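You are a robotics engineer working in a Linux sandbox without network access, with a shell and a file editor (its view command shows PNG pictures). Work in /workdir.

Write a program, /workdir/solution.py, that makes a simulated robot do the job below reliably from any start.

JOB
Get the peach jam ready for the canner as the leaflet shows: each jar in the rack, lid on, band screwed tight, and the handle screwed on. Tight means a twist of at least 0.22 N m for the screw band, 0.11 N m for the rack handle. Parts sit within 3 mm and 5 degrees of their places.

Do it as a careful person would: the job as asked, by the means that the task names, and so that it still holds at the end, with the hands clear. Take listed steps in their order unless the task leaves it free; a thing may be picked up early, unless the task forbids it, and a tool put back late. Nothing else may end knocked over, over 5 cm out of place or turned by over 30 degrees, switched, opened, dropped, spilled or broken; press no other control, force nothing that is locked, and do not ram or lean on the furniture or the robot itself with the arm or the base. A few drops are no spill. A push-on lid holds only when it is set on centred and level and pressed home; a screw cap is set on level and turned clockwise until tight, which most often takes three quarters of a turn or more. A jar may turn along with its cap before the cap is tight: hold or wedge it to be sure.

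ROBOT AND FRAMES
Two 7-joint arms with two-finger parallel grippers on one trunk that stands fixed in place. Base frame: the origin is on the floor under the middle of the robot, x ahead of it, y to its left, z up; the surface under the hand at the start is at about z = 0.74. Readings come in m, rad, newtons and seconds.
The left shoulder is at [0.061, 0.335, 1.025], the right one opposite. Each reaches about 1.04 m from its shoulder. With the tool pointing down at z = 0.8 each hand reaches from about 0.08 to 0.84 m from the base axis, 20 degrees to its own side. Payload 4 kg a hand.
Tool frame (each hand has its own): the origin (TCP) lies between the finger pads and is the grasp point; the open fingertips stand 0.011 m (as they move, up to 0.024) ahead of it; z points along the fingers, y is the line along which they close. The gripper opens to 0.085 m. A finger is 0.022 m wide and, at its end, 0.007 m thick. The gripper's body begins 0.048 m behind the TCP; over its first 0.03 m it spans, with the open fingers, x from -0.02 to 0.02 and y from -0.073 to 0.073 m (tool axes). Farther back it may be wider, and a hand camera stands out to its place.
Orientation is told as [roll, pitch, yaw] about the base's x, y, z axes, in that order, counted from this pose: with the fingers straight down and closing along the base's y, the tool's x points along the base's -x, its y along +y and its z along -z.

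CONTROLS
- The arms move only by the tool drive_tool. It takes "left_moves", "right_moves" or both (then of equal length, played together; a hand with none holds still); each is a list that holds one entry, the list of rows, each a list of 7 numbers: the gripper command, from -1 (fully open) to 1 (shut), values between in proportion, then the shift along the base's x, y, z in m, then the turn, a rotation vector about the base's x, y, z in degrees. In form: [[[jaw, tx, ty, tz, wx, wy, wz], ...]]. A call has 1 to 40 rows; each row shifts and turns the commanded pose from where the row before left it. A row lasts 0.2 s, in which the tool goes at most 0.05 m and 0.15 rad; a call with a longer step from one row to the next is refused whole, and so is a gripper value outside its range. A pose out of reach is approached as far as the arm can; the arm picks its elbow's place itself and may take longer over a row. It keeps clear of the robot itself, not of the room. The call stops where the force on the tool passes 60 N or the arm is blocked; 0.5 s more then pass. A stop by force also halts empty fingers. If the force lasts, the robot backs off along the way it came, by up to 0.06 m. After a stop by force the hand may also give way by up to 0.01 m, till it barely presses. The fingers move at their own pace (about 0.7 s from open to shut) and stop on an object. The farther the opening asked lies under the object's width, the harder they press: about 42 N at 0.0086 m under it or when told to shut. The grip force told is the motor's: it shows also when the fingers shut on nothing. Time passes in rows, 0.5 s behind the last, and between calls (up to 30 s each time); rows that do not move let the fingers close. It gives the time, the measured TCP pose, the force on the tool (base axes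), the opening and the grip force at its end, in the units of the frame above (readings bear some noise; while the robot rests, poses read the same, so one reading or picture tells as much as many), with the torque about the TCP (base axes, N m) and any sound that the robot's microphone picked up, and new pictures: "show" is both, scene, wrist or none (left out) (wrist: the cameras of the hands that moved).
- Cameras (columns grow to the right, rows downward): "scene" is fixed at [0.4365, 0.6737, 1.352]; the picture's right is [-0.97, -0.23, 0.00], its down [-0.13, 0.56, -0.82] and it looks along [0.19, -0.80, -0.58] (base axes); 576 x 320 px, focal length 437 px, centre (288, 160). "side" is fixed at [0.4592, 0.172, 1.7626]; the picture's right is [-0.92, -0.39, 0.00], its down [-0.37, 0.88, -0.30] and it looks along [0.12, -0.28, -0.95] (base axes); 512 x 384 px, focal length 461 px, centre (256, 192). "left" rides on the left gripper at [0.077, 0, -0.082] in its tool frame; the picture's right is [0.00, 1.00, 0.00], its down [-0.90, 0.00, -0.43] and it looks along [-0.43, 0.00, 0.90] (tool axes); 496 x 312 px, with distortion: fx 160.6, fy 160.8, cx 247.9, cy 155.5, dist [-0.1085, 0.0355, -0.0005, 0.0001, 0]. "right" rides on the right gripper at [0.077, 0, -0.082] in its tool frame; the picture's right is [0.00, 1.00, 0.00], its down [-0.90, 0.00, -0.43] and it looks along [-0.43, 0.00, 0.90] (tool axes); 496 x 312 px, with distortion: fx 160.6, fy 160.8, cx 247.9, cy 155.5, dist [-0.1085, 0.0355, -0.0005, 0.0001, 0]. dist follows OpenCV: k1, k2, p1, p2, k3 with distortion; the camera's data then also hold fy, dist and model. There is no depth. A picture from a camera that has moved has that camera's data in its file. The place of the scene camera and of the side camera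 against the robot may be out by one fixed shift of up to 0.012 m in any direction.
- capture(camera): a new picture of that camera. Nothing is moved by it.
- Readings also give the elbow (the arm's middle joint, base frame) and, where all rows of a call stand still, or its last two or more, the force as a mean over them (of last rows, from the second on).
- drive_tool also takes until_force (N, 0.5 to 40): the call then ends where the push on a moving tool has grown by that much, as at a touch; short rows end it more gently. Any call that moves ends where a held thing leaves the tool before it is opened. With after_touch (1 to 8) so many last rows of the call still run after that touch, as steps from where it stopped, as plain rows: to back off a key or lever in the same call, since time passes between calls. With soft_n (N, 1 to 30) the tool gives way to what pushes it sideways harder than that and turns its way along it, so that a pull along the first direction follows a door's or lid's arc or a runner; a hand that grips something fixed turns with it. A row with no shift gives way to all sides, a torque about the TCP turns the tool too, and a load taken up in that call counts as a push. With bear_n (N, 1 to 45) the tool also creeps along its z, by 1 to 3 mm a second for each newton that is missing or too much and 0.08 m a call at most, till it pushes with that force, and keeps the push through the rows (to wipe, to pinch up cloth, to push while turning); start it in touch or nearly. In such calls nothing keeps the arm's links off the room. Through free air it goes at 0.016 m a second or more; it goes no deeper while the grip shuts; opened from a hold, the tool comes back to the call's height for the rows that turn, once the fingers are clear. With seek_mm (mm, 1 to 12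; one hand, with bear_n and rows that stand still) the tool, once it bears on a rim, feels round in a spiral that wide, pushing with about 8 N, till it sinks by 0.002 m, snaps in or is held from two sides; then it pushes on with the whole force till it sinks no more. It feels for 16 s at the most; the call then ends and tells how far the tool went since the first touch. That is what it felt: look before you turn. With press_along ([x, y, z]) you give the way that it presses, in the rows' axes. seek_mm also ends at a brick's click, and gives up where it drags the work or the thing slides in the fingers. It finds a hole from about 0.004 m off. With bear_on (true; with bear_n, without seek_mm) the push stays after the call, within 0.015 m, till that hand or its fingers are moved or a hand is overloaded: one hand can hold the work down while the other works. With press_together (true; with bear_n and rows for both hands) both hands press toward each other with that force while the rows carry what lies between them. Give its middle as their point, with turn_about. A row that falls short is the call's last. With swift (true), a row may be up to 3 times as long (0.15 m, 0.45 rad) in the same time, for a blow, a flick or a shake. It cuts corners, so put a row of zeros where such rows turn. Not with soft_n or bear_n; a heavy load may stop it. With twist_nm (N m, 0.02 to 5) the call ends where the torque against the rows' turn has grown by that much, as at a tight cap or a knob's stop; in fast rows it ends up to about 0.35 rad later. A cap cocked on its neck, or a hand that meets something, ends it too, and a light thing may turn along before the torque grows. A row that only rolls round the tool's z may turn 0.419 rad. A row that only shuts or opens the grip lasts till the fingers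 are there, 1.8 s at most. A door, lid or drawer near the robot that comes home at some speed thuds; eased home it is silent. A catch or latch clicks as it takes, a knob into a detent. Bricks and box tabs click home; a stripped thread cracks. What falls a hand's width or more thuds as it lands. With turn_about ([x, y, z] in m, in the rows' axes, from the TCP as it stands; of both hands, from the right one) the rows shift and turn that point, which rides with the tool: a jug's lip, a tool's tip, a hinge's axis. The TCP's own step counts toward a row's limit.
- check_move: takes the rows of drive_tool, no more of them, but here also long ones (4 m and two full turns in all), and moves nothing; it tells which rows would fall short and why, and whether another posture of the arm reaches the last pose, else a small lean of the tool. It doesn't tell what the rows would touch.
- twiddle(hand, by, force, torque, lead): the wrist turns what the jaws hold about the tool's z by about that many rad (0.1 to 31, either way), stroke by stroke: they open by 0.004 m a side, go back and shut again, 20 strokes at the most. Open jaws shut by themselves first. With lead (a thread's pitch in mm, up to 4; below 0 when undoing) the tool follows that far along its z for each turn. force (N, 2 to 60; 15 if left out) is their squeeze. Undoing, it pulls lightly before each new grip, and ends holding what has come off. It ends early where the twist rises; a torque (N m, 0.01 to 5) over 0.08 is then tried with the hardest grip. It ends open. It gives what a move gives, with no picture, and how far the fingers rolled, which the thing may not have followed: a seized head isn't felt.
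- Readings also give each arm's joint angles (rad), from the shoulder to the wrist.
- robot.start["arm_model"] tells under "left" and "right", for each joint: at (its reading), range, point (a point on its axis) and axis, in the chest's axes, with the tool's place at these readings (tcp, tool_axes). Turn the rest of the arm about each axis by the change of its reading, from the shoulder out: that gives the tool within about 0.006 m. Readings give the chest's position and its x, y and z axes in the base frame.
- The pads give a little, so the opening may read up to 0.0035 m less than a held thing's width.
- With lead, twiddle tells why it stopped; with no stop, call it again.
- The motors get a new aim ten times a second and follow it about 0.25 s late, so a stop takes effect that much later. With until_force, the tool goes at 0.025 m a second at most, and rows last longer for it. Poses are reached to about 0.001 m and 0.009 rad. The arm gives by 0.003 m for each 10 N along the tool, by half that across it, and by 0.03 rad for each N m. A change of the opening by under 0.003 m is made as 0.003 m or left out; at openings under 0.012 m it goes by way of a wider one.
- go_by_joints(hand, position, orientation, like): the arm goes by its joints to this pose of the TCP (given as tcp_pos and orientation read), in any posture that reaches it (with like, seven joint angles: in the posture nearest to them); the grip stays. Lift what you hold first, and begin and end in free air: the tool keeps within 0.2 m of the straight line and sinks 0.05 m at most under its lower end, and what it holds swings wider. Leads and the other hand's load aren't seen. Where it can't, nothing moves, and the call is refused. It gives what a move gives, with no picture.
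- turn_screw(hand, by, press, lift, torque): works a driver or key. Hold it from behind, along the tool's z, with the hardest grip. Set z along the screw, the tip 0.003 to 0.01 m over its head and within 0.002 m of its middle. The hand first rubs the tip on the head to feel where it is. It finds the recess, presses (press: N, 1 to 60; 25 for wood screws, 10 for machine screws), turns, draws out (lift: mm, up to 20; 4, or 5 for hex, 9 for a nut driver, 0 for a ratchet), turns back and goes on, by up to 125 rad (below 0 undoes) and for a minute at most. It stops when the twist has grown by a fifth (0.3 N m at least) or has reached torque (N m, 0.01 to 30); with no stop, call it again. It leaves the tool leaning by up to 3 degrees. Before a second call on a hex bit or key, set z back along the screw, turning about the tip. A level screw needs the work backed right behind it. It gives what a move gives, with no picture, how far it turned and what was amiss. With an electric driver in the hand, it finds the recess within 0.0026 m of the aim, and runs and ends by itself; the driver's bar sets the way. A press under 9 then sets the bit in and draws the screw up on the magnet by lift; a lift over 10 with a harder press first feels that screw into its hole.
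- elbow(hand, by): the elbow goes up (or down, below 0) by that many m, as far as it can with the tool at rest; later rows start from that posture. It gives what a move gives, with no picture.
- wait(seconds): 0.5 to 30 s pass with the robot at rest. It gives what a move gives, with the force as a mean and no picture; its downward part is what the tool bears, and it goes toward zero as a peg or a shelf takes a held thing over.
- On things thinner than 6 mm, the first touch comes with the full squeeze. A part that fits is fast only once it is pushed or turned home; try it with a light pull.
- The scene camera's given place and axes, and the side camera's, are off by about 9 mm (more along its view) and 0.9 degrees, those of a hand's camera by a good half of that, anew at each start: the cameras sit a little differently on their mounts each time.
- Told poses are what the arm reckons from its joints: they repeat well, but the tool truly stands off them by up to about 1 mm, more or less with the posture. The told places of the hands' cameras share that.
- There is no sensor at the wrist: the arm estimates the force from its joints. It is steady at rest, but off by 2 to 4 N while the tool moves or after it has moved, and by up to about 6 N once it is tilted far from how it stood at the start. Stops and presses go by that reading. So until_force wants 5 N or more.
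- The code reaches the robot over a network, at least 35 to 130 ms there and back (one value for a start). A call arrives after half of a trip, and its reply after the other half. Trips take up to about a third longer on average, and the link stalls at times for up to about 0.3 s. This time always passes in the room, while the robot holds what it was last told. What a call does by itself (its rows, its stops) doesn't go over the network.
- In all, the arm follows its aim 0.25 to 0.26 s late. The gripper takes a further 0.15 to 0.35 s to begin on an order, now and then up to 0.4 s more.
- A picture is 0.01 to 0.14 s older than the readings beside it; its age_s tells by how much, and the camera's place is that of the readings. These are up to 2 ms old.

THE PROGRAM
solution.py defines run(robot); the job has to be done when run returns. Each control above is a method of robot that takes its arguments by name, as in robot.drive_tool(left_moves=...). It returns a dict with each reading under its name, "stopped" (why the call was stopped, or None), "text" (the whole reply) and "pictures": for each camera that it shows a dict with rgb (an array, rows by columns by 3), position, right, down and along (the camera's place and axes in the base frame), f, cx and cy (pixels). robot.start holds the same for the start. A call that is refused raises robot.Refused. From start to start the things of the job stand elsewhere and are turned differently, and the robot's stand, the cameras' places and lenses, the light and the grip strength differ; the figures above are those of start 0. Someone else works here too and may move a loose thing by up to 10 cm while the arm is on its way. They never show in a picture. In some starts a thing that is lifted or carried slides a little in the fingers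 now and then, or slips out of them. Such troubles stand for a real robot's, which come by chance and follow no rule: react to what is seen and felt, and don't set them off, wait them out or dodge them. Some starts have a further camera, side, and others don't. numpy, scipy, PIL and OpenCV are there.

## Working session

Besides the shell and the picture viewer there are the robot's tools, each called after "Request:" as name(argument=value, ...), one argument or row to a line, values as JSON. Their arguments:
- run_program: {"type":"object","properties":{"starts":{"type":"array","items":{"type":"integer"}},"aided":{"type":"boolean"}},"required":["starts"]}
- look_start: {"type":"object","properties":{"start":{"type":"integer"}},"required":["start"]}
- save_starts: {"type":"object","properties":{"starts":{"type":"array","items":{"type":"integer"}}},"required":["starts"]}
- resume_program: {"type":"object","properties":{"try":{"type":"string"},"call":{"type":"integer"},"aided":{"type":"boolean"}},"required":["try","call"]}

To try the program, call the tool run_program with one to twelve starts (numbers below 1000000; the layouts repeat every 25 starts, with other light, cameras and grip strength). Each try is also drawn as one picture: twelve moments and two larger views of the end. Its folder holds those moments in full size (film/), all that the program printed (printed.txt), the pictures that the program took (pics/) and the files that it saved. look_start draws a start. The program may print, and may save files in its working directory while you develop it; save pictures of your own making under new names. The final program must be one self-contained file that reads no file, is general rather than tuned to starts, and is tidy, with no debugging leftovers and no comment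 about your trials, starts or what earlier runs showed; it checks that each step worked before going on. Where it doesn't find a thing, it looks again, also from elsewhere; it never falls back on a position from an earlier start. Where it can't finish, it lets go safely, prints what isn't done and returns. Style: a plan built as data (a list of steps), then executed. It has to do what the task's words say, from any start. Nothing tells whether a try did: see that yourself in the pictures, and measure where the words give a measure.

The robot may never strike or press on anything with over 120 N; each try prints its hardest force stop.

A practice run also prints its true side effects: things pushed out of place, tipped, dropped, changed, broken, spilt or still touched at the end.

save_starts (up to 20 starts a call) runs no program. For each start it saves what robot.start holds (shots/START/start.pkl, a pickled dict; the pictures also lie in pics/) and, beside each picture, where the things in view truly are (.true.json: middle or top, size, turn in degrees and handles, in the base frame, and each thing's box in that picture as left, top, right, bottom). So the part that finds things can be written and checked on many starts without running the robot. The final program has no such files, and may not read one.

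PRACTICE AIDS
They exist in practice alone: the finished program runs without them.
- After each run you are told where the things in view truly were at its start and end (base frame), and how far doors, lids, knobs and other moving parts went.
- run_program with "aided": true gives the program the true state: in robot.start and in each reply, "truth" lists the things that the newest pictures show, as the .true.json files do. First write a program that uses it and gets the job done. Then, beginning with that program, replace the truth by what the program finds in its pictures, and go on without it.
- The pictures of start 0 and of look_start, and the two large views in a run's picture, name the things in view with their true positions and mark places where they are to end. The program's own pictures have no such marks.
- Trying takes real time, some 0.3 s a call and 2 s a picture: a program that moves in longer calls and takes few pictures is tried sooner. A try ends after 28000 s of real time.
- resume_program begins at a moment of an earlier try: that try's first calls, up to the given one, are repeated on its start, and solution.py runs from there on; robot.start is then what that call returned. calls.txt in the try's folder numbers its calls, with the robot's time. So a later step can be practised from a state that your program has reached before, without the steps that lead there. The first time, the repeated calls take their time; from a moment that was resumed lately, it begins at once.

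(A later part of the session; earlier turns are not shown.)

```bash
            if under or rack and not stack:
                return
        raise Trouble(f"the {stack[-1].kind.name if stack else 'rack'} is not where it was")

    def lower(self, arm, slot):
        """Bring the held part down into its place. Tells whether it got there."""
        kind, stack = arm.load.kind, self.scene.stacks[slot]
        pose = self.place_pose(arm, arm.load, slot, arm.pose.yaw, least=0.001)
        if pose is None:
            raise Trouble(f"there is no room to set the {kind.name} down")
        self.see_seat(arm, slot, pose)
        seat, rim = self.seat_of(kind, slot), stack[-1].top[2] if stack else RING_TOP
        self.travel(arm, arm.load.upright_at(seat, pose.yaw).raised(rim + 0.016 - kind.seat))
        seen = measure_freely(self.look(arm), arm.load.in_base(arm.pose))
        if seen:
            arm.load = seen.in_tool(arm.pose)
        pose = arm.load.upright_at(seat, pose.yaw)
        arm.go_exactly(pose.raised(rim + 0.007 - kind.seat))
        short = arm.feel(pose, beyond=0.006, force=5.0, pace=0.002)
        arm.check_load()
        return short < 0.003

    def set_down(self, arm, slot):
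        kind, stack = arm.load.kind, self.scene.stacks[slot]
        for _ in range(3):
            if self.lower(arm, slot):
                break
            arm.go(arm.pose.raised(LIFT))
        else:
            raise Trouble(f"the {kind.name} does not go down into its place")
        seat, part = self.seat_of(kind, slot), Part(kind, at_height(arm.pose.to_base(arm.load.foot), kind.seat))
        arm.load = None
        arm.grip(kind.opening)
        part = measure(self.look(arm), part, within=0.008) or part
        well_set = apart(part.foot, seat) < 0.0035
        (stack if well_set else self.scene.loose).append(part)
        arm.go(arm.pose.raised(LOOK_HEIGHT))
        if not well_set:
            raise Trouble(f"the {kind.name} does not sit in its place")

    def fill(self, slot, kind):
        """Build the stack in this place of the rack up to a part of this kind."""
        stack = self.scene.stacks[slot]
        while len(stack) <= LAYERS.index(kind):
            self.set_down(self.pick(LAYERS[len(stack)], slot), slot)
E
cat > src/52_bands.py <<'E'


# ---------------------------------------------------------------------------
# Screwing the bands on
# ---------------------------------------------------------------------------

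BAND_TRAVEL = 0.007
RUN_DOWN_TURN = 660.0
BAND_TWIST = 0.38
HOLD_HEIGHT = RACK_FLOOR + 0.0415
PRESS_DOWN = dict(bear_n=8.0, press_along=[0.0, 0.0, -1.0])


def band_grasp(band, yaw, tilt):
    return grasp_of(band, yaw, tilt).raised(corner_drop(tilt))


def lowered(band, depth):
    """The band after it has gone so far down its thread."""
    return Part(BAND, at_height(band.foot, BAND.seat - depth))


class Banding(Stacking):

    def plan_strokes(self, slot):
        """The arm, tilt and first and last yaw of a long stroke that turns this band."""
        stack = self.scene.stacks[slot]
        band, solids = lowered(stack[-1], BAND_TRAVEL), self.scene.solids(but=stack)
        options = []
        for arm, tilt in product(self.arms_at_hand(), TILTS[:4]):
            run = []
            for yaw in sorted(arm.yaws, reverse=True):
                pose = band_grasp(band, yaw, tilt)
                free = arm.reaches(pose.raised(0.03)) and clearance(pose, BAND.opening, solids) > 0.004
                run = [*run, yaw][-23:] if free else []
                if len(run) > 3:
                    merit = len(run) + tilt / 6.0 - abs(abs(np.mean(run)) - 170.0) / 100.0
                    options.append((merit, arm, tilt, run[0], run[-1]))
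        if not options:
            raise Trouble("no hand can turn the band")
        return max(options, key=lambda option: option[0])[1:]

    def see_band(self, arm, band, pose):
        """Measure where a band sits on its jar, and whether it has gone down its thread."""
        view = self.look_from(arm, pose.raised(0.03))
        fits = [fit_upright(view, measure(view, guess, within=0.008) or guess)
                for guess in (lowered(band, 0.0), lowered(band, BAND_TRAVEL))]
        seen, fit = max(fits, key=lambda entry: entry[1])
        if fit < GOOD_FIT:
            raise Trouble("the band is not to be seen on its jar")
        band.foot = seen.foot

    def run_down(self, slot):
        """Turn the band down its thread, pressing on it so that the jar stays still."""
        band = self.scene.stacks[slot][-1]
        arm, tilt, first, last = self.plan_strokes(slot)
        self.use(arm).opening = BAND.opening
        self.see_band(arm, band, band_grasp(band, (first + last) / 2, tilt))
        start = band_grasp(band, first, tilt)
        self.travel(arm, start.raised(0.025))
        self.reach_round(arm, band, start.raised(0.02), start)
        strokes = int(np.ceil(RUN_DOWN_TURN / (first - last)))
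        turns = np.linspace(0.0, -RUN_DOWN_TURN / strokes, int(RUN_DOWN_TURN / strokes / ROW_TURN) + 2).tolist()
        for stroke in range(1, strokes + 1):
            self.close_on(arm, BAND)
            stopped = arm.drive(arm.rows([start] * 4 + [start.turned(turn, band.foot) for turn in turns]), **PRESS_DOWN)
            arm.grip(BAND.opening)
            if stopped:
                raise Trouble(f"turning the band was stopped: {stopped}")
            depth = min(1.2 * stroke / strokes, 1.0) * BAND_TRAVEL
            band.foot = lowered(band, max(depth, BAND.seat - band.foot[2])).foot
            start = band_grasp(band, first, tilt)
            if stroke < strokes:
                arm.go(*[start.turned(turn, band.foot) for turn in reversed(turns)])
                arm.go_exactly(start)
        arm.go(arm.pose.raised(0.03))
        self.see_band(arm, band, band_grasp(band, first + turns[-1], tilt))
        if band.foot[2] > BAND.seat - BAND_TRAVEL / 2:
            raise Trouble("the band has not gone down its thread")

    def plan_tightening(self, slot):
        """An arm and its pose to hold the jar from the side, and the other arm's pose to turn the band."""
        stack = self.scene.stacks[slot]
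        band = stack[-1]
        solids = self.scene.solids(but=stack) + self.scene.floors()
        holds = []
        for holder, side, tilt in product((self.left, self.right), range(42, 139, 6), (44.0, 48.0, 52.0, 56.0)):
            place = at_height(band.foot, HOLD_HEIGHT) + 0.001 * heading(side * holder.sign)
            corner = [-FINGER_HALF_WIDTH, 0.0, tips_ahead(JAR.width)]
            hold = Pose.putting(corner, place, (side + 180.0) * holder.sign, tilt)
            if holder.reaches(hold, hold.backed(0.05)):
                holds.append((clearance(hold, 0.066, solids, 0.008), holder, hold))
        most, best = 0.001, None
        for hold_room, holder, hold in sorted(holds, key=lambda entry: -entry[0]):
            if hold_room <= most:
                break
            turner, around = self.other(holder), solids + hand_solids(hold, JAR.width)
            for aside, tilt in product((0.0, -10.0, 10.0, -20.0, 20.0), (30.0, 36.0, 24.0, 42.0)):
                yaw = turner.winding_for(hold.yaw + 180.0 + aside)
                ends = [band_grasp(band, yaw + end, tilt) for end in (8.0, -8.0)]
                if turner.reaches(*ends, ends[0].backed(0.05)):
                    room = min(clearance(end, 0.066, around, hold_room) for end in ends)
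                    if room > most:
                        most, best = room, (holder, hold, ends[0])
        if best is None:
            raise Trouble("the two hands have no room round the jar")
        return best

    def tighten(self, slot):
        """One hand holds the jar and feels the twist, while the other one turns the band."""
        jar, _, band = self.scene.stacks[slot]
        holder, hold, grasp = self.plan_tightening(slot)
        turner = self.other(holder)
        holder.opening = turner.opening = 0.066
        self.travel(self.use(holder), hold.backed(0.05))
        self.reach_round(holder, jar, hold.backed(0.035), hold)
        self.close_on(holder, JAR, firmly=True)
        self.travel(turner, grasp.backed(0.05))
        self.reach_round(turner, band, grasp.backed(0.022), grasp)
        for _ in range(12):
            self.close_on(turner, BAND, firmly=True)
            tight = self.twist(turner, holder, band.foot)
            turner.grip(0.066)
            if tight:
                break
            turner.go_exactly(grasp)
        turner.go(turner.pose.backed(0.05))
        holder.grip(0.066)
        holder.go(holder.pose.backed(0.05))
        if not tight:
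            raise Trouble("the band does not get tight")

    @staticmethod
    def twist(turner, holder, centre):
        """One short stroke, step by step. Tells whether the holding hand has felt the full twist."""
        pose = turner.pose
        turner.drive(turner.rows([pose] * 3))
        slack, twist, turned = holder.twist_about(centre), 0.0, 0.0
        while turned < 16.0 and twist < BAND_TWIST:
            step = 4.0 if twist < 0.1 else 2.0
            after = pose.turned(-step, centre)
            turner.drive(turner.rows([pose, after, after, after]))
            pose, turned, twist = after, turned + step, slack - holder.twist_about(centre)
        return twist >= BAND_TWIST
E
cat > src/54_handle.py <<'E'


# ---------------------------------------------------------------------------
# Screwing the handle on
# ---------------------------------------------------------------------------

SLANT = 40.0
SHAFT_OPENING = 0.024
LYING_RISE = 3.3
HANDLE_TWIST = 0.18
KNOB_GRIP = HANDLE.seat + HANDLE.height + 0.006


def shaft_grasp(arm, handle, way, slant, flip=1.0):
    """The pose that takes the shaft, coming across it this way, with the fingers slanted toward the socket."""
    cos, sin = np.cos(np.radians(slant)), np.sin(np.radians(slant))
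    x, z = -flip * (handle.axis * cos + way * sin), way * cos - handle.axis * sin
    point = handle.along(HANDLE.grip_height) - z * (tips_ahead(HANDLE.width) - 0.005)
    return Pose.from_axes(point, np.column_stack([x, np.cross(z, x), z]), arm.sign * MIDDLE_YAW)


def ways_across(handle):
    """The directions in which the fingers may come across the shaft, the better ones first."""
    if handle.lean < 20.0:
        return [heading(angle) for angle in sorted(range(-120, 121, 15), key=abs)]
    down = unit(np.cross(handle.axis, np.cross(handle.axis, UP)))
    return [Rotation.from_rotvec(handle.axis * roll, degrees=True).apply(down) for roll in (0, -10, 10, -20, 20)]


def laying_pose(arm, held, laid):
    """The pose in which the handle, held as it is, lies as laid."""
    upright = held.upright_at(laid.foot, 0.0).tilt
    tilt = upright - np.copysign(laid.lean, upright)
    yaw = arm.winding_for(bearing(laid.axis) - bearing(tool_axes(0.0, tilt) @ held.axis))
    return Pose.putting(held.foot, laid.foot, yaw, float(tilt))


class Job(Banding):

    def is_free(self, arm, pose, but=()):
        """Whether the arm gets its fingers to this pose round the handle's shaft, and away again."""
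        poses, solids = (pose, pose.backed(0.025), pose.backed(0.055), pose.raised(LIFT)), self.scene.solids(but)
        return (arm.reaches(*poses) and clearance(pose, SHAFT_OPENING, self.scene.floors()) > 0.001
                and all(clearance(pose, SHAFT_OPENING, solids) > 0.003 for pose in poses))

    def mounting_pose(self, arm, held):
        """The best pose that stands the held handle on the rack's stud; or None."""
        poses = [held.upright_at(at_height(self.scene.rack.centre, HANDLE.seat), yaw) for yaw in arm.yaws]
        poses = [pose for pose in poses if arm.reaches(pose.backed(0.06), pose.raised(0.09))]
        return self.best_pose(arm, poses, SHAFT_OPENING, self.scene.solids(), arm.sign * 30.0)

    def grasp_to_mount(self, handle):
        """An arm and a grasp with which the handle can be stood on the stud; or None."""
        for arm, way in product(self.arms_for(handle.foot), ways_across(handle)):
            pose = shaft_grasp(arm, handle, way, SLANT)
            if self.is_free(arm, pose, [handle]) and self.mounting_pose(arm, handle.in_tool(pose)):
                return arm, pose
        return None

    def grasp_to_move(self, handle):
        """An arm and a grasp with which the handle can be laid down elsewhere; or None."""
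        for way, slant, flip in product(ways_across(handle), (0.0, 20.0, -20.0, SLANT, -SLANT), (1.0, -1.0)):
            for arm in self.arms_for(handle.foot):
                pose = shaft_grasp(arm, handle, way, slant, flip)
                if self.is_free(arm, pose, [handle]) and self.place_to_lay(arm, handle.in_tool(pose), [handle]):
                    return arm, pose
        return None

    def place_to_lay(self, arm, held, but=()):
        """Where this arm can lay the held handle so that it is then easy to take; or None."""
        scene = self.scene
        spots = [scene.board.cell(*cell) for cell in ((-0.5, -1.0), (0.0, -0.8), (0.9, 0.0))] if scene.board else []
        for spot, direction in product(spots, (180.0, 160.0, 200.0, 135.0, 225.0, 100.0, 260.0)):
            axis = unit(heading(direction) + UP * np.tan(np.radians(LYING_RISE)))
            laid = Part(HANDLE, at_height(spot - axis * HANDLE.grip_height, BOARD_FLOOR + 0.01), axis)
            if (room_around(laid.points(), scene.solids(but), 0.006) >= 0.006
                    and self.is_free(arm, laying_pose(arm, held, laid), but) and self.grasp_to_mount(laid)):
                return laid
        return None

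    def see_handle(self):
        """The loose handle, measured from close by."""
        if not self.scene.parts(HANDLE):
            raise Trouble("the handle is not to be seen")
        handle = self.scene.parts(HANDLE)[0]
        arm = self.use(self.arms_for(handle.foot)[0])
        arm.opening = MAX_OPENING
        middle = handle.top if handle.lean < 20.0 else handle.along(HANDLE.grip_height)
        for yaw in (180.0, 135.0, 225.0):
            view = self.look_from(arm, looking_at(middle, yaw * arm.sign, STRAIGHT_DOWN, 0.18))
            seen = locate_handle(view, handle, self.scene)
            if seen:
                handle.foot, handle.axis = seen.foot, seen.axis
                return handle
        raise Trouble("the handle is not where it was")

    def take_handle(self, handle, arm, pose):
        self.use(arm).opening = SHAFT_OPENING
        self.travel(arm, pose.backed(0.055))
        self.reach_round(arm, handle, pose.backed(0.025), pose)
        self.take(arm, handle)
        self.see_held_handle(arm)

    def see_held_handle(self, arm):
        seen = measure_held_handle(self.look(arm), arm.load.in_base(arm.pose))
        if seen:
            arm.load = seen.in_tool(arm.pose)

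    def lay_handle_down(self, arm):
        laid = self.place_to_lay(arm, arm.load)
        if laid is None:
            raise Trouble("there is no room to lay the handle down")
        pose = laying_pose(arm, arm.load, laid)
        self.travel(arm, pose.raised(0.02))
        arm.feel(pose, beyond=0.002, force=5.0, pace=0.002)
        arm.load = None
        arm.grip(SHAFT_OPENING)
        self.scene.loose.append(laid)
        arm.go(arm.pose.backed(0.055))

    def ready_handle(self):
        """See that the handle lies well away from the rack and the right way round to be taken."""
        for _ in range(3):
            handle = self.see_handle()
            in_the_way = min(apart(end, self.scene.rack.centre) for end in (handle.foot, handle.top)) < 0.2
            if self.grasp_to_mount(handle) and not in_the_way:
                return handle
            grasp = self.grasp_to_move(handle)
            if grasp is None:
                raise Trouble("no hand gets at the handle")
            self.take_handle(handle, *grasp)
            self.lay_handle_down(grasp[0])
        raise Trouble("the handle does not lie as it should")

    def mount_handle(self):
        """Stand the handle on the rack's stud."""
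        scene = self.scene
        self.look_over_rack(self.arms_at_hand()[0])
        handle = self.ready_handle()
        arm, pose = self.grasp_to_mount(handle)
        self.take_handle(handle, arm, pose)
        for seek in (5.0, 7.0, 9.0):
            pose = self.mounting_pose(arm, arm.load)
            if pose is None:
                raise Trouble("there is no room to stand the handle on the stud")
            self.travel(arm, pose.raised(0.09))
            self.see_held_handle(arm)
            pose = arm.load.upright_at(at_height(scene.rack.centre, STUD_TOP), pose.yaw)
            arm.go(pose.raised(0.09))
            arm.go_exactly(pose.raised(0.01))
            if arm.feel(pose, beyond=0.004, force=5.0, pace=0.002) < 0.005:
                arm.drive(arm.rows([arm.pose] * 4), seek_mm=seek, **PRESS_DOWN)
            arm.check_load()
            if arm.pose.to_base(arm.load.foot)[2] < STUD_TOP - 0.005:
                arm.load = None
                arm.grip(SHAFT_OPENING)
                scene.mounted.append(Part(HANDLE, at_height(scene.rack.centre, HANDLE.seat)))
                return arm.go(arm.pose.backed(0.06))
            arm.go(arm.pose.raised(0.02))
        raise Trouble("the handle does not go onto the stud")

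    def look_over_rack(self, arm):
        """Measure the rack from above. Tells the picture in which it was seen."""
        self.use(arm).opening = MAX_OPENING
        for yaw in (180.0, 135.0, 225.0):
            view = self.look_from(arm, looking_at(self.scene.rack.centre, yaw * arm.sign, STRAIGHT_DOWN, 0.27))
            rack = track_rack(view, self.scene.rack)
            if rack:
                self.scene.move_rack(rack)
                return view
        raise Trouble("the rack is not where it was")

    def screw_handle(self):
        scene = self.scene
        if not scene.mounted:
            self.mount_handle()
        arm = self.arms_for(scene.rack.centre)[0]
        if measure(self.look_over_rack(arm), scene.mounted[0], within=0.012) is None:
            scene.mounted.clear()
            raise Trouble("the handle does not stand on the stud")
        arm.opening = 0.052
        pose = Pose(at_height(scene.rack.centre, KNOB_GRIP), arm.sign * MIDDLE_YAW)
        self.travel(arm, pose.raised(0.035))
        self.reach_round(arm, scene.mounted[0], pose.raised(0.025), pose)
        for _ in range(4):
            stopped = self.link.call("twiddle", hand=arm.side, by=8.0, force=15.0, torque=HANDLE_TWIST, lead=1.0)["stopped"]
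            if stopped:
                break
        arm.go(arm.pose.raised(0.04))
        if "torque asked" not in (stopped or ""):
            raise Trouble(f"the handle does not get tight: {stopped or 'it turns on and on'}")

    def put_back(self, arm):
        """Set a held part down where it came from, or the handle where it is easy to take."""
        if arm.load.kind is HANDLE:
            return self.lay_handle_down(arm)
        self.travel(arm, arm.taken_at.raised(0.02))
        arm.feel(arm.taken_at, beyond=0.004, force=5.0, pace=0.002)
        self.scene.loose.append(arm.load.in_base(arm.pose))
        arm.load = None

    def let_go(self):
        """Set down what is held, open the fingers and draw the hands back, the upper one first."""
        for arm in sorted((self.left, self.right), key=lambda arm: -arm.pose.point[2]):
            if arm.load and arm.holds(arm.load.kind.width):
                arm.go(arm.pose.raised(0.02))
                self.put_back(arm)
            arm.load = None
            arm.grip(min(max(arm.opening, arm.width + 0.01), MAX_OPENING))
            if arm.pose.point[2] < 0.9:
                arm.follow(between(arm.pose, arm.within_reach(arm.pose.backed(0.06)), shift=0.015))

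    def recover(self):
        self.let_go()
        if self.scene.rack:
            self.find_rack()
            self.survey()

    def finish(self):
        self.let_go()
        for arm in self.arms_at_hand():
            self.rest(arm)
E
cat > src/60_run.py <<'E'


# ---------------------------------------------------------------------------
# The plan
# ---------------------------------------------------------------------------

ATTEMPTS = 5
SLOTS = (0, 3, 1, 2)
SLOT_NAMES = ("far left", "near left", "near right", "far right")


@dataclass
class Step:
    text: str
    action: object
    arguments: tuple = ()


def make_plan(job):
    arms = (job.left, job.right)
    plan = [Step(f"take the {arm.side} hand aside", job.unfold, (arm,)) for arm in arms]
    plan += [Step("find the rack", job.find_rack)]
    plan += [Step(f"check the {arm.side} hand's camera", job.calibrate, (arm,)) for arm in arms]
    plan += [Step("find the parts", job.survey), Step("draw the rack within reach", job.draw_rack)]
    plan += [Step(f"set the {SLOT_NAMES[slot]} {kind.name} in its place", job.fill, (slot, kind))
             for kind in (JAR, LID) for slot in SLOTS]
    for slot in SLOTS:
        plan += [Step(f"set the {SLOT_NAMES[slot]} band on its jar", job.fill, (slot, BAND)),
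                 Step(f"screw the {SLOT_NAMES[slot]} band down", job.run_down, (slot,))]
    plan += [Step("lay the handle ready", job.ready_handle)]
    plan += [Step(f"tighten the {SLOT_NAMES[slot]} band", job.tighten, (slot,)) for slot in (3, 2, 1, 0)]
    return plan + [Step("screw the handle on", job.screw_handle)]


def carry_out(job, step):
    """Do a step; where it goes wrong, look the table over anew and try again. Tells whether it is done."""
    for attempt in range(ATTEMPTS):
        try:
            if attempt:
                job.recover()
            step.action(*step.arguments)
            return True
        except Trouble as trouble:
            print(f"Trouble in '{step.text}': {trouble}.")
    return False


def run(robot):
    job = Job(robot)
    plan = make_plan(job)
    while plan and carry_out(job, plan[0]):
        plan.pop(0)
    try:
        job.finish()
    except Trouble as trouble:
        print(f"The hands are not back at the sides: {trouble}.")
    print("Not done: " + "; ".join(step.text for step in plan) + "." if plan else "The jars are ready for the canner.")
E
python3 - <<'E'
def sub(path, old, new, count=1):
    s=open(path).read(); assert old in s, (path, old); open(path,'w').write(s.replace(old,new,count))
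sub('/workdir/src/20_arm.py','''        if self.load and not self.holds(self.load.kind.width):
            raise Trouble(f"the {self.load.kind.name} has slipped from the {self.side} hand")
        if stopped:''','''        self.check_load()
        if stopped:''')
sub('/workdir/src/20_arm.py','''    def points(self):''','''    def check_load(self):
        if self.load and not self.holds(self.load.kind.width):
            raise Trouble(f"the {self.load.kind.name} has slipped from the {self.side} hand")

    def points(self):''')
E
cat > dev/devtools.py <<'E'


# ---- development only ----
import pickle, sys, time, traceback, base64
np.set_printoptions(precision=4, suppress=True, linewidth=200)
_out = open('out.txt', 'w')
def log(*a):
    _out.write(' '.join(str(b) for b in a) + '\n'); _out.flush()
def mm(v): return '[' + ' '.join('%.1f' % (x * 1e3) for x in np.atleast_1d(v)) + ']'
def show(arm, tag=''):
    p = arm.pose; L = arm.link.readings
    log(tag, arm.side, 't', L['time_s'], p.point, p.angles.round(1), 'F', arm.read('wrist_force'), 'T', arm.read('torque'), 'w', arm.width, L[arm.side + '_finger_force'], 'j', arm.read('joint angles').round(1))
KINDS = {k.name: k for k in (JAR, LID, BAND, HANDLE, STUD)}
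NAMES = {'jar': 'jam jar', 'lid': 'flat canning lid', 'band': 'screw band', 'handle': 'rack handle', 'rack': 'canning rack', 'stud': 'canning rack'}
pk = lambda p: None if p is None else (p.kind.name, p.foot.copy(), p.axis.copy())
unpk = lambda p: None if p is None else Part(KINDS[p[0]], np.array(p[1]), np.array(p[2]))
def dump_state(job):
    s = job.scene; f = lambda o: None if o is None else tuple(vars(o).values())
    return dict(rack=f(s.rack), board=f(s.board), leaflet=f(s.leaflet), loose=[pk(p) for p in s.loose], stacks=[[pk(p) for p in t] for t in s.stacks], mounted=[pk(p) for p in s.mounted],
                arms=[(a.opening, a.mount) for a in (job.left, job.right)])
def restore_state(job, d):
    s = job.scene; f = lambda c, o: None if o is None else c(*o)
    s.rack, s.board, s.leaflet = f(Rack, d['rack']), f(Board, d['board']), f(Box, d['leaflet'])
    s.loose = [unpk(p) for p in d['loose']]; s.stacks = [[unpk(p) for p in t] for t in d['stacks']]; s.mounted = [unpk(p) for p in d['mounted']]
    for a, (o, m) in zip((job.left, job.right), d['arms']): a.opening, a.mount = o, m
E
cat > dev/devhooks.py <<'E'


# ---- development hooks ----
STEP = ['']; CALLS = [0]; JOB = [None]; RESUME = None; STOP_AT = None; MAX_TROUBLES = 8; TROUBLES = [0]
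def _dev_look(self, arm):
    rep = self.link.call('capture', camera=arm.side)
    pic = rep['pictures'][arm.side]
    view = View(pic, arm.pose, arm.width, arm.mount)
    view.truth = rep.get('truth') or []; view.i = _dev_look.n; _dev_look.n += 1
    f = sys._getframe(1); tags = []
    while f and len(tags) < 4: tags.append(f.f_code.co_name); f = f.f_back
    with open('views.pkl', 'ab') as out:
        pickle.dump(dict(side=arm.side, tag='<'.join(tags), step=STEP[0], pic={**pic, 'rgb': cv2.imencode('.png', pic['rgb'])[1]}, pose=(view.pose.point, *view.pose.angles.tolist()), width=arm.width,
                         mount=arm.mount, load=pk(arm.load), truth=view.truth, t=self.link.readings['time_s'], call=CALLS[0], state=dump_state(self)), out)
    return view
_dev_look.n = 0
Bench.look = _dev_look
_call = Link.call
def _dev_call(self, control, **a):
    rep = _call(self, control, **a); CALLS[0] += 1
    for l in rep['text'].split('\n'):
        if any(w in l for w in ('sound', 'thud', 'crack', 'click', 'short', 'left the', 'leaves', 'blocked', 'rolled', 'first touch')) or (l.startswith('stopped') and 'changed by as much' not in l): log('   !', CALLS[0], l[:150])
    return rep
Link.call = _dev_call
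def _near(T, name, place):
    T = [t for t in T if NAMES[name] in t['name']]
    return min(T, key=lambda t: np.linalg.norm(np.array(t['centre']) - place)) if T else None
def _err(view, part):
    t = _near(view.truth, part.kind.name, part.along(part.kind.height / 2))
    return '' if t is None else 'err ' + mm(part.along(part.kind.height / 2) - t['centre']) + ' lean %.0f/%s' % (part.lean, t['tilt'])
def _wrap_measure(name):
    f = globals()[name]
    def g(view, part, *a, **k):
        before = unpk(pk(part)); seen = f(view, part, *a, **k)
        fit = '%.2f' % fit_upright(view, seen or part)[1] if name in ('measure', 'measure_freely') and part.lean < 20 else ''
        log('    ', name, sys._getframe(1).f_code.co_name, '#%d' % view.i, part.kind.name, fit, ('shift ' + mm(seen.foot - before.foot) + ' ' + _err(view, seen)) if seen else 'NONE, prior ' + _err(view, before))
        return seen
    globals()[name] = g
for _n in ('measure', 'measure_freely', 'measure_held_handle', 'locate_handle'): _wrap_measure(_n)
_track = track_rack
def track_rack(view, rack):
    r = _track(view, rack); t = _near(view.truth, 'rack', rack.centre)
    if r is None or apart(r.centre, rack.centre) > 0.0015 or t and apart(r.centre, t['centre']) > 0.0015:
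        log('     rack', '#%d' % view.i, 'NONE' if r is None else 'shift ' + mm((r.centre - rack.centre)[:2]) + ' %.1f' % (r.yaw - rack.yaw) + (' err ' + mm((r.centre - t['centre'])[:2]) if t else ''))
    return r
_feel = Arm.feel
def _dev_feel(self, goal, *a, **k):
    short = _feel(self, goal, *a, **k); who = sys._getframe(1).f_code.co_name
    if who != 'reach_round' or abs(short) > 0.0012: log('     feel', who, 'short', mm(short), self.side, self.pose.angles.round(), 'F', self.read('wrist_force'), 'w', self.width)
    return short
Arm.feel = _dev_feel
def dev_truth(arm, place):
    T = arm.link.call('capture', camera=arm.side).get('truth') or [] if AIDED[0] else []
    b, j, r = _near(T, 'band', place), _near(T, 'jar', place), _near(T, 'rack', place)
    return '' if not (b and j) else 'band %s tilt %s jar %s %s rel %s rack %s' % (b['centre'], b['tilt'], j['centre'], j['yaw'], (b['yaw'] - j['yaw']) % 360, r and r['yaw'])
_twist = Banding.twist
def _dev_twist(turner, holder, centre):
    trace = []; d = turner.drive
    def drive(*a, **k):
        r = d(*a, **k); trace.append(round(holder.twist_about(centre), 2)); return r
    turner.drive = drive
    try: tight = _twist(turner, holder, centre)
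    finally: del turner.drive
    log('     twist', trace[0], [round(trace[0] - t, 2) for t in trace[1:]], 'F', holder.read('wrist_force'), turner.read('wrist_force'), dev_truth(turner, centre))
    return tight
Banding.twist = staticmethod(_dev_twist)
def _wrap_method(cls, name, text):
    f = getattr(cls, name)
    def g(self, *a, **k):
        r = f(self, *a, **k); t = text(self, r, *a)
        if t: log('    ', name, t)
        return r
    setattr(cls, name, g)
_wrap_method(Banding, 'plan_tightening', lambda s, r, slot: '%s %s %s' % (r[0].side, r[1].angles, r[2].angles))
_wrap_method(Banding, 'plan_strokes', lambda s, r, slot: '%s %s' % (r[0].side, r[1:]))
_wrap_method(Banding, 'see_band', lambda s, r, arm, band, pose: 'z %.3f' % band.top[2])
_wrap_method(Bench, 'survey', lambda s, r: 'board %s leaflet %s missing %s ' % (s.scene.board and s.scene.board.centre, bool(s.scene.leaflet), [s.scene.missing(k) for k in (JAR, LID, BAND, HANDLE)]) + ' '.join(p.kind.name[0] + mm(p.foot[:2]) for p in s.scene.loose))
_wrap_method(Bench, 'note_neighbours', lambda s, r, v, p: ' '.join('STRAY ' + p.kind.name + mm(p.foot) for p in s.scene.strays))
_wrap_method(Stacking, 'take', lambda s, r, arm, p: '%s %s %s w %s' % (arm.side, mm(p.foot), arm.pose.angles.round(), arm.width))
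AIDED = [False]
_make_plan = make_plan
def make_plan(job):
    plan = _make_plan(job); JOB[0] = job; AIDED[0] = bool(job.link.readings.get('truth'))
    for k, step in enumerate(plan): step.number = k
    if RESUME:
        CALLS[0], number, state = pickle.loads(base64.b64decode(RESUME)); restore_state(job, state); plan = plan[number:]
    def traced(step, action):
        def g(*a):
            try: return action(*a)
            except Trouble as trouble: dev_trouble(job, trouble); raise
        return g
    for step in plan: step.action = traced(step, step.action)
    job.recover = traced(None, job.recover)
    return [s for s in plan if STOP_AT is None or s.number < STOP_AT]
def dev_trouble(job, trouble):
    log('TROUBLE call', CALLS[0], trouble, [(f.name, f.lineno) for f in traceback.extract_tb(trouble.__traceback__) if not f.name.startswith(('g', '_dev'))])
    for arm in (job.left, job.right):
        if apart(arm.pose.point, arm.home.point) > 0.02: show(arm, '    ')
    TROUBLES[0] += 1
    if TROUBLES[0] >= MAX_TROUBLES: raise SystemExit
_carry_out = carry_out
def carry_out(job, step):
    STEP[0] = '%d %s' % (step.number, step.text)
    log('==', STEP[0], 'call', CALLS[0], 't', job.link.readings['time_s'], 'cpu', round(time.process_time()))
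    with open('states.pkl', 'ab') as out: pickle.dump((CALLS[0], step.number, dump_state(job)), out)
    return _carry_out(job, step)
E
cat > dev/resume.py <<'E'
"""resume.py RUN STEP [STOP_AT] : appends the saved state to solution.py and prints the call to resume at"""
import sys, pickle, base64
run, number = sys.argv[1], int(sys.argv[2])
with open(f'/workdir/runs/{run}/states.pkl','rb') as f:
    while True:
        s=pickle.load(f)
        if s[1]==number: break
open('/workdir/solution.py','a').write('\nRESUME = %r\nSTOP_AT = %s\n'%(base64.b64encode(pickle.dumps(s)), sys.argv[3] if len(sys.argv)>3 else None))
print('call',s[0])
E
cat > build.sh <<'E'
#!/bin/bash
cd /workdir
case $1 in
 dev) cat src/[1-6]*.py dev/devtools.py dev/devhooks.py > solution.py;;
 final) cat src/[1-6]*.py > solution.py;;
esac
python3 -c "import runpy;runpy.run_path('/workdir/solution.py')"; rm -f out.txt
E
./build.sh dev; python3 -m pyflakes solution.py 2>&1 | head; head -5 runs/022_start10/calls.txt
```

```text
python3.13: No module named pyflakes
1 1.3 s drive_tool
2 9.1 s go_by_joints
3 10.0 s drive_tool
4 16.4 s go_by_joints
5 19.4 s drive_tool
```

Request:
run_program(
  starts=[3,1,2,22,0,13],
  aided=true,
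)

```text
start 3: the program ran to its end; ended at 1065 s after 603 calls; force stops 0; side effects: none; picture: runs/024_start3/film.png
truly, at the start (base frame, m): small canning rack middle [0.593, 0.116, 0.757], turned -97.0 degrees; little peach jam jar middle [0.6, 0.395, 0.775], turned -90.0 degrees; flat canning lid middle [0.487, -0.072, 0.763], turned -90.0 degrees; little peach jam jar middle [0.6, 0.305, 0.775], turned -90.0 degrees; flat canning lid middle [0.487, -0.15, 0.763], turned -90.0 degrees; little peach jam jar middle [0.51, 0.395, 0.775], turned -90.0 degrees; flat canning lid middle [0.565, -0.072, 0.763], turned -90.0 degrees; little peach jam jar middle [0.51, 0.305, 0.775], turned -90.0 degrees; flat canning lid middle [0.565, -0.15, 0.763], turned -90.0 degrees; screw band middle [0.397, -0.208, 0.747], turned 10.0 degrees; screw band middle [0.581, -0.242, 0.755], turned -101.0 degrees; screw band middle [0.643, -0.072, 0.755], turned -90.0 degrees; screw band middle [0.643, -0.15, 0.755], turned -90.0 degrees; rack handle middle [0.723, -0.236, 0.753], turned -30.0 degrees; blue enamel jar tray middle [0.555, 0.35, 0.745], turned -90.0 degrees; lid drying board middle [0.565, -0.15, 0.753], turned -90.0 degrees
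truly, at the end (base frame, m): small canning rack middle [0.588, 0.115, 0.757], turned -99.0 degrees; little peach jam jar middle [0.554, 0.165, 0.78], turned 150.0 degrees; flat canning lid middle [0.622, 0.068, 0.811], turned 71.0 degrees; little peach jam jar middle [0.645, -0.073, 0.779], turned -85.0 degrees; flat canning lid middle [0.638, 0.149, 0.811], turned 150.0 degrees; little peach jam jar middle [0.622, 0.068, 0.78], turned 102.0 degrees; flat canning lid middle [0.554, 0.164, 0.811], turned 150.0 degrees; little peach jam jar middle [0.637, 0.15, 0.78], turned 151.0 degrees; flat canning lid middle [0.644, -0.073, 0.81], turned -86.0 degrees; screw band middle [0.637, 0.15, 0.807], turned 70.0 degrees; screw band middle [0.622, 0.068, 0.807], turned -122.0 degrees; screw band middle [0.645, -0.073, 0.812], turned -83.0 degrees; screw band middle [0.554, 0.165, 0.807], turned -31.0 degrees; rack handle middle [0.723, -0.236, 0.753], turned -30.0 degrees; blue enamel jar tray middle [0.555, 0.35, 0.745], turned -90.0 degrees; water bottle middle [0.55, 0.81, 0.906], turned 90.0 degrees
Trouble in 'set the far right band on its jar': the band is not between the fingers.
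Trouble in 'screw the far right band down': the right hand does not get to its pose.
Trouble in 'set the near right band on its jar': the right hand does not get to its pose.
Trouble in 'set the near right band on its jar': no band is to be seen.
Trouble in 'set the near right band on its jar': no band is to be seen.
Trouble in 'set the near right band on its jar': no band is to be seen.
Trouble in 'set the near right band on its jar': no band is to be seen.
Not done: set the near right band on its jar; screw the near right band down; lay the handle ready; tighten the far right band; tighten the near right band; tighten the near left band; tighten the far left band; screw the handle on.

start 1: the program ran to its end; ended at 494 s after 322 calls; force stops 0; side effects: none; picture: runs/024_start1/film.png
truly, at the start (base frame, m): small canning rack middle [0.648, 0.008, 0.757], turned -176.0 degrees; little peach jam jar middle [0.642, 0.29, 0.775], turned -93.0 degrees; flat canning lid middle [0.537, -0.172, 0.763], turned -90.0 degrees; little peach jam jar middle [0.637, 0.2, 0.775], turned -93.0 degrees; flat canning lid middle [0.537, -0.25, 0.763], turned -90.0 degrees; little peach jam jar middle [0.552, 0.296, 0.775], turned -93.0 degrees; flat canning lid middle [0.615, -0.172, 0.763], turned -90.0 degrees; little peach jam jar middle [0.546, 0.205, 0.775], turned -93.0 degrees; flat canning lid middle [0.615, -0.25, 0.763], turned -90.0 degrees; screw band middle [0.529, -0.432, 0.747], turned -13.0 degrees; screw band middle [0.615, -0.328, 0.755], turned -90.0 degrees; screw band middle [0.693, -0.172, 0.755], turned -90.0 degrees; screw band middle [0.693, -0.25, 0.755], turned -90.0 degrees; rack handle middle [0.693, -0.328,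 0.805], turned -90.0 degrees; blue enamel jar tray middle [0.594, 0.248, 0.745], turned -93.0 degrees; lid drying board middle [0.615, -0.25, 0.753], turned -90.0 degrees
truly, at the end (base frame, m): small canning rack middle [0.628, 0.008, 0.757], turned -174.0 degrees; little peach jam jar middle [0.59, -0.037, 0.78], turned -93.0 degrees; flat canning lid middle [0.675, -0.03, 0.811], turned -90.0 degrees; little peach jam jar middle [0.582, 0.046, 0.78], turned -93.0 degrees; flat canning lid middle [0.626, 0.042, 0.812], turned -82.0 degrees; little peach jam jar middle [0.675, -0.03, 0.78], turned -96.0 degrees; flat canning lid middle [0.569, 0.041, 0.813], turned -86.0 degrees; little peach jam jar middle [0.666, 0.054, 0.78], turned -96.0 degrees; flat canning lid middle [0.59, -0.038, 0.811], turned -90.0 degrees; screw band middle [0.614, 0.041, 0.821], turned -14.0 degrees; screw band middle [0.615, -0.328, 0.755], turned -90.0 degrees; screw band middle [0.693, -0.172, 0.755], turned -90.0 degrees; screw band middle [0.693, -0.25, 0.755], turned -90.0 degrees; rack handle middle [0.693, -0.328, 0.805], turned -90.0 degrees; water bottle middle [0.6, 0.71, 0.906], turned 90.0 degrees; pill dish middle [0.32, 0.73, 0.81], turned 0.0 degrees
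Trouble in 'screw the far left band down': the band is not to be seen on its jar.
Trouble in 'screw the far left band down': the band is not to be seen on its jar.
Trouble in 'screw the far left band down': the band is not to be seen on its jar.
Trouble in 'screw the far left band down': the band is not to be seen on its jar.
Trouble in 'screw the far left band down': the band is not to be seen on its jar.
Not done: screw the far left band down; set the far right band on its jar; screw the far right band down; set the near left band on its jar; screw the near left band down; set the near right band on its jar; screw the near right band down; lay the handle ready; tighten the far right band; tighten the near right band; tighten the near left band; tighten the far left band; screw the handle on.

start 2: the program ran to its end; ended at 874 s after 528 calls; force stops 0; side effects: none; picture: runs/024_start2/film.png
truly, at the start (base frame, m): small canning rack middle [0.723, 0.071, 0.757], turned -91.0 degrees; little peach jam jar middle [0.69, 0.345, 0.775], turned -91.0 degrees; flat canning lid middle [0.587, -0.122, 0.763], turned -90.0 degrees; little peach jam jar middle [0.688, 0.254, 0.775], turned -91.0 degrees; flat canning lid middle [0.587, -0.2, 0.763], turned -90.0 degrees; little peach jam jar middle [0.6, 0.347, 0.775], turned -91.0 degrees; flat canning lid middle [0.665, -0.122, 0.763], turned -90.0 degrees; little peach jam jar middle [0.598, 0.256, 0.775], turned -91.0 degrees; flat canning lid middle [0.665, -0.2, 0.763], turned -90.0 degrees; screw band middle [0.511, -0.31, 0.747], turned -128.0 degrees; screw band middle [0.665, -0.278, 0.755], turned -90.0 degrees; screw band middle [0.743, -0.122, 0.755], turned -90.0 degrees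; screw band middle [0.743, -0.2, 0.755], turned -90.0 degrees; rack handle middle [0.811, -0.276, 0.758], turned -103.0 degrees; lid drying board middle [0.665, -0.2, 0.753], turned -90.0 degrees; blue enamel jar tray middle [0.644, 0.301, 0.745], turned -91.0 degrees
truly, at the end (base frame, m): small canning rack middle [0.682, 0.076, 0.757], turned -93.0 degrees; little peach jam jar middle [0.639, 0.037, 0.78], turned 173.0 degrees; flat canning lid middle [0.722, 0.031, 0.811], turned 156.0 degrees; little peach jam jar middle [0.644, 0.12, 0.78], turned 153.0 degrees; flat canning lid middle [0.727, 0.115, 0.811], turned 152.0 degrees; little peach jam jar middle [0.722, 0.031, 0.78], turned 175.0 degrees; flat canning lid middle [0.639, 0.036, 0.811], turned 154.0 degrees; little peach jam jar middle [0.727, 0.115, 0.78], turned 149.0 degrees; flat canning lid middle [0.644, 0.119, 0.811], turned 153.0 degrees; screw band middle [0.727, 0.115, 0.807], turned -67.0 degrees; screw band middle [0.722, 0.031, 0.807], turned -24.0 degrees; screw band middle [0.639, 0.037, 0.807], turned -27.0 degrees; screw band middle [0.644, 0.12, 0.807], turned 3.0 degrees; rack handle middle [0.811, -0.276, 0.758], turned -103.0 degrees; blue enamel jar tray middle [0.644, 0.301, 0.745], turned -91.0 degrees; water bottle middle [0.65, 0.76, 0.906], turned 90.0 degrees
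Trouble in 'set the far right jar in its place': the left hand does not get to its pose.
Trouble in 'lay the handle ready': no hand gets at the handle.
Trouble in 'lay the handle ready': no hand gets at the handle.
Trouble in 'lay the handle ready': no hand gets at the handle.
Trouble in 'lay the handle ready': no hand gets at the handle.
Trouble in 'lay the handle ready': no hand gets at the handle.
Not done: lay the handle ready; tighten the far right band; tighten the near right band; tighten the near left band; tighten the far left band; screw the handle on.

start 22: the program ran to its end; ended at 1256 s after 645 calls; force stops 0; side effects: none; picture: runs/024_start22/film.png
truly, at the start (base frame, m): small canning rack middle [0.709, 0.119, 0.757], turned -91.0 degrees; little peach jam jar middle [0.683, 0.395, 0.775], turned -84.0 degrees; flat canning lid middle [0.591, -0.085, 0.763], turned -87.0 degrees; little peach jam jar middle [0.692, 0.305, 0.775], turned -84.0 degrees; flat canning lid middle [0.595, -0.163, 0.763], turned -87.0 degrees; little peach jam jar middle [0.593, 0.386, 0.775], turned -84.0 degrees; flat canning lid middle [0.669, -0.081, 0.763], turned -87.0 degrees; little peach jam jar middle [0.602, 0.296, 0.775], turned -84.0 degrees; flat canning lid middle [0.673, -0.159, 0.763], turned -87.0 degrees; screw band middle [0.493, -0.205, 0.747], turned -51.0 degrees; screw band middle [0.677, -0.237, 0.755], turned -87.0 degrees; screw band middle [0.747, -0.078, 0.755], turned -87.0 degrees; screw band middle [0.751, -0.155, 0.755], turned -87.0 degrees; rack handle middle [0.745, -0.009, 0.754], turned 98.0 degrees; lid drying board middle [0.673, -0.159, 0.753], turned -87.0 degrees; blue enamel jar tray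 middle [0.643, 0.346, 0.745], turned -84.0 degrees
truly, at the end (base frame, m): small canning rack middle [0.67, 0.121, 0.757], turned -90.0 degrees; little peach jam jar middle [0.628, 0.164, 0.78], turned 150.0 degrees; flat canning lid middle [0.711, 0.162, 0.811], turned 153.0 degrees; little peach jam jar middle [0.627, 0.079, 0.78], turned 162.0 degrees; flat canning lid middle [0.71, 0.078, 0.811], turned 155.0 degrees; little peach jam jar middle [0.711, 0.163, 0.78], turned 155.0 degrees; flat canning lid middle [0.628, 0.164, 0.811], turned 157.0 degrees; little peach jam jar middle [0.711, 0.079, 0.78], turned 158.0 degrees; flat canning lid middle [0.627, 0.079, 0.811], turned 154.0 degrees; screw band middle [0.711, 0.163, 0.807], turned 7.0 degrees; screw band middle [0.711, 0.079, 0.807], turned -27.0 degrees; screw band middle [0.628, 0.164, 0.807], turned -36.0 degrees; screw band middle [0.627, 0.079, 0.807], turned -30.0 degrees; rack handle middle [0.67, 0.121, 0.818], turned 107.0 degrees; blue enamel jar tray middle [0.643, 0.346, 0.745], turned -84.0 degrees; water bottle middle [0.65, 0.81, 0.906], turned 90.0 degrees
Trouble in 'set the near left lid in its place': there is no room to set the lid down.
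Trouble in 'lay the handle ready': no hand gets at the handle.
Trouble in 'lay the handle ready': the fingers met something on their way round the handle.
Trouble in 'screw the handle on': the left hand does not get to its pose.
The jars are ready for the canner.

start 0: the program ran to its end; ended at 1130 s after 594 calls; force stops 0; side effects: none; picture: runs/024_start0/film.png
truly, at the start (base frame, m): small canning rack middle [0.716, -0.019, 0.757], turned -89.0 degrees; little peach jam jar middle [0.691, 0.24, 0.775], turned -90.0 degrees; flat canning lid middle [0.609, -0.21, 0.763], turned -96.0 degrees; little peach jam jar middle [0.69, 0.149, 0.775], turned -90.0 degrees; flat canning lid middle [0.601, -0.287, 0.763], turned -96.0 degrees; little peach jam jar middle [0.6, 0.24, 0.775], turned -90.0 degrees; flat canning lid middle [0.686, -0.218, 0.763], turned -96.0 degrees; little peach jam jar middle [0.6, 0.149, 0.775], turned -90.0 degrees; flat canning lid middle [0.678, -0.295, 0.763], turned -96.0 degrees; screw band middle [0.503, -0.353, 0.747], turned -112.0 degrees; screw band middle [0.681, -0.378, 0.755], turned -138.0 degrees; screw band middle [0.764, -0.226, 0.755], turned -96.0 degrees; screw band middle [0.756, -0.304, 0.755], turned -96.0 degrees; rack handle middle [0.874, -0.391, 0.753], turned 172.0 degrees; blue enamel jar tray middle [0.645, 0.195, 0.745], turned -90.0 degrees; lid drying board middle [0.678, -0.296, 0.753], turned -96.0 degrees
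truly, at the end (base frame, m): small canning rack middle [0.686, -0.02, 0.757], turned -99.0 degrees; little peach jam jar middle [0.639, -0.055, 0.78], turned 165.0 degrees; flat canning lid middle [0.722, -0.069, 0.811], turned 139.0 degrees; little peach jam jar middle [0.651, 0.028, 0.78], turned 143.0 degrees; flat canning lid middle [0.734, 0.014, 0.811], turned 157.0 degrees; little peach jam jar middle [0.722, -0.069, 0.78], turned 164.0 degrees; flat canning lid middle [0.639, -0.055, 0.811], turned 140.0 degrees; little peach jam jar middle [0.734, 0.014, 0.78], turned 144.0 degrees; flat canning lid middle [0.651, 0.028, 0.811], turned 136.0 degrees; screw band middle [0.734, 0.014, 0.807], turned -43.0 degrees; screw band middle [0.722, -0.069, 0.807], turned -89.0 degrees; screw band middle [0.639, -0.055, 0.807], turned -51.0 degrees; screw band middle [0.651, 0.028, 0.807], turned -47.0 degrees; rack handle middle [0.686, -0.02, 0.818], turned -117.0 degrees; lid drying board middle [0.678, -0.296, 0.753], turned -96.0 degrees; blue enamel jar tray middle [0.645, 0.195, 0.745], turned -90.0 degrees
Trouble in 'set the far left lid in its place': the lid is not where it was.
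Trouble in 'set the far right lid in its place': the lid is not where it was.
Trouble in 'set the far left band on its jar': the band is not where it was.
The jars are ready for the canner.

start 13: the program ran to its end; ended at 990 s after 519 calls; force stops 0; side effects: none; picture: runs/024_start13/film.png
truly, at the start (base frame, m): small canning rack middle [0.695, 0.015, 0.757], turned -90.0 degrees; little peach jam jar middle [0.691, 0.295, 0.775], turned -85.0 degrees; flat canning lid middle [0.587, -0.172, 0.763], turned -90.0 degrees; little peach jam jar middle [0.699, 0.205, 0.775], turned -85.0 degrees; flat canning lid middle [0.587, -0.25, 0.763], turned -90.0 degrees; little peach jam jar middle [0.601, 0.288, 0.775], turned -85.0 degrees; flat canning lid middle [0.665, -0.172, 0.763], turned -90.0 degrees; little peach jam jar middle [0.608, 0.197, 0.775], turned -85.0 degrees; flat canning lid middle [0.665, -0.25, 0.763], turned -90.0 degrees; screw band middle [0.596, -0.421, 0.747], turned 176.0 degrees; screw band middle [0.72, -0.323, 0.755], turned -173.0 degrees; screw band middle [0.74, -0.172, 0.755], turned -91.0 degrees; screw band middle [0.743, -0.25, 0.755], turned -90.0 degrees; rack handle middle [0.809, -0.13, 0.757], turned 145.0 degrees; lid drying board middle [0.665, -0.25, 0.753], turned -90.0 degrees; blue enamel jar tray middle [0.65, 0.246, 0.745], turned -85.0 degrees
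truly, at the end (base frame, m): small canning rack middle [0.655, 0.016, 0.757], turned -88.0 degrees; little peach jam jar middle [0.611, 0.057, 0.78], turned 159.0 degrees; flat canning lid middle [0.695, 0.06, 0.811], turned 150.0 degrees; little peach jam jar middle [0.613, -0.026, 0.78], turned 152.0 degrees; flat canning lid middle [0.697, -0.024, 0.811], turned 154.0 degrees; little peach jam jar middle [0.695, 0.06, 0.78], turned 156.0 degrees; flat canning lid middle [0.613, -0.027, 0.811], turned 144.0 degrees; little peach jam jar middle [0.697, -0.025, 0.78], turned 159.0 degrees; flat canning lid middle [0.611, 0.057, 0.811], turned 153.0 degrees; screw band middle [0.695, 0.06, 0.807], turned -127.0 degrees; screw band middle [0.697, -0.025, 0.807], turned -112.0 degrees; screw band middle [0.611, 0.057, 0.807], turned -32.0 degrees; screw band middle [0.613, -0.026, 0.807], turned -17.0 degrees; rack handle middle [0.655, 0.016, 0.818], turned 108.0 degrees; water bottle middle [0.65, 0.71, 0.906], turned 90.0 degrees; pill dish middle [0.37, 0.73, 0.81], turned 0.0 degrees
The jars are ready for the canner.
```

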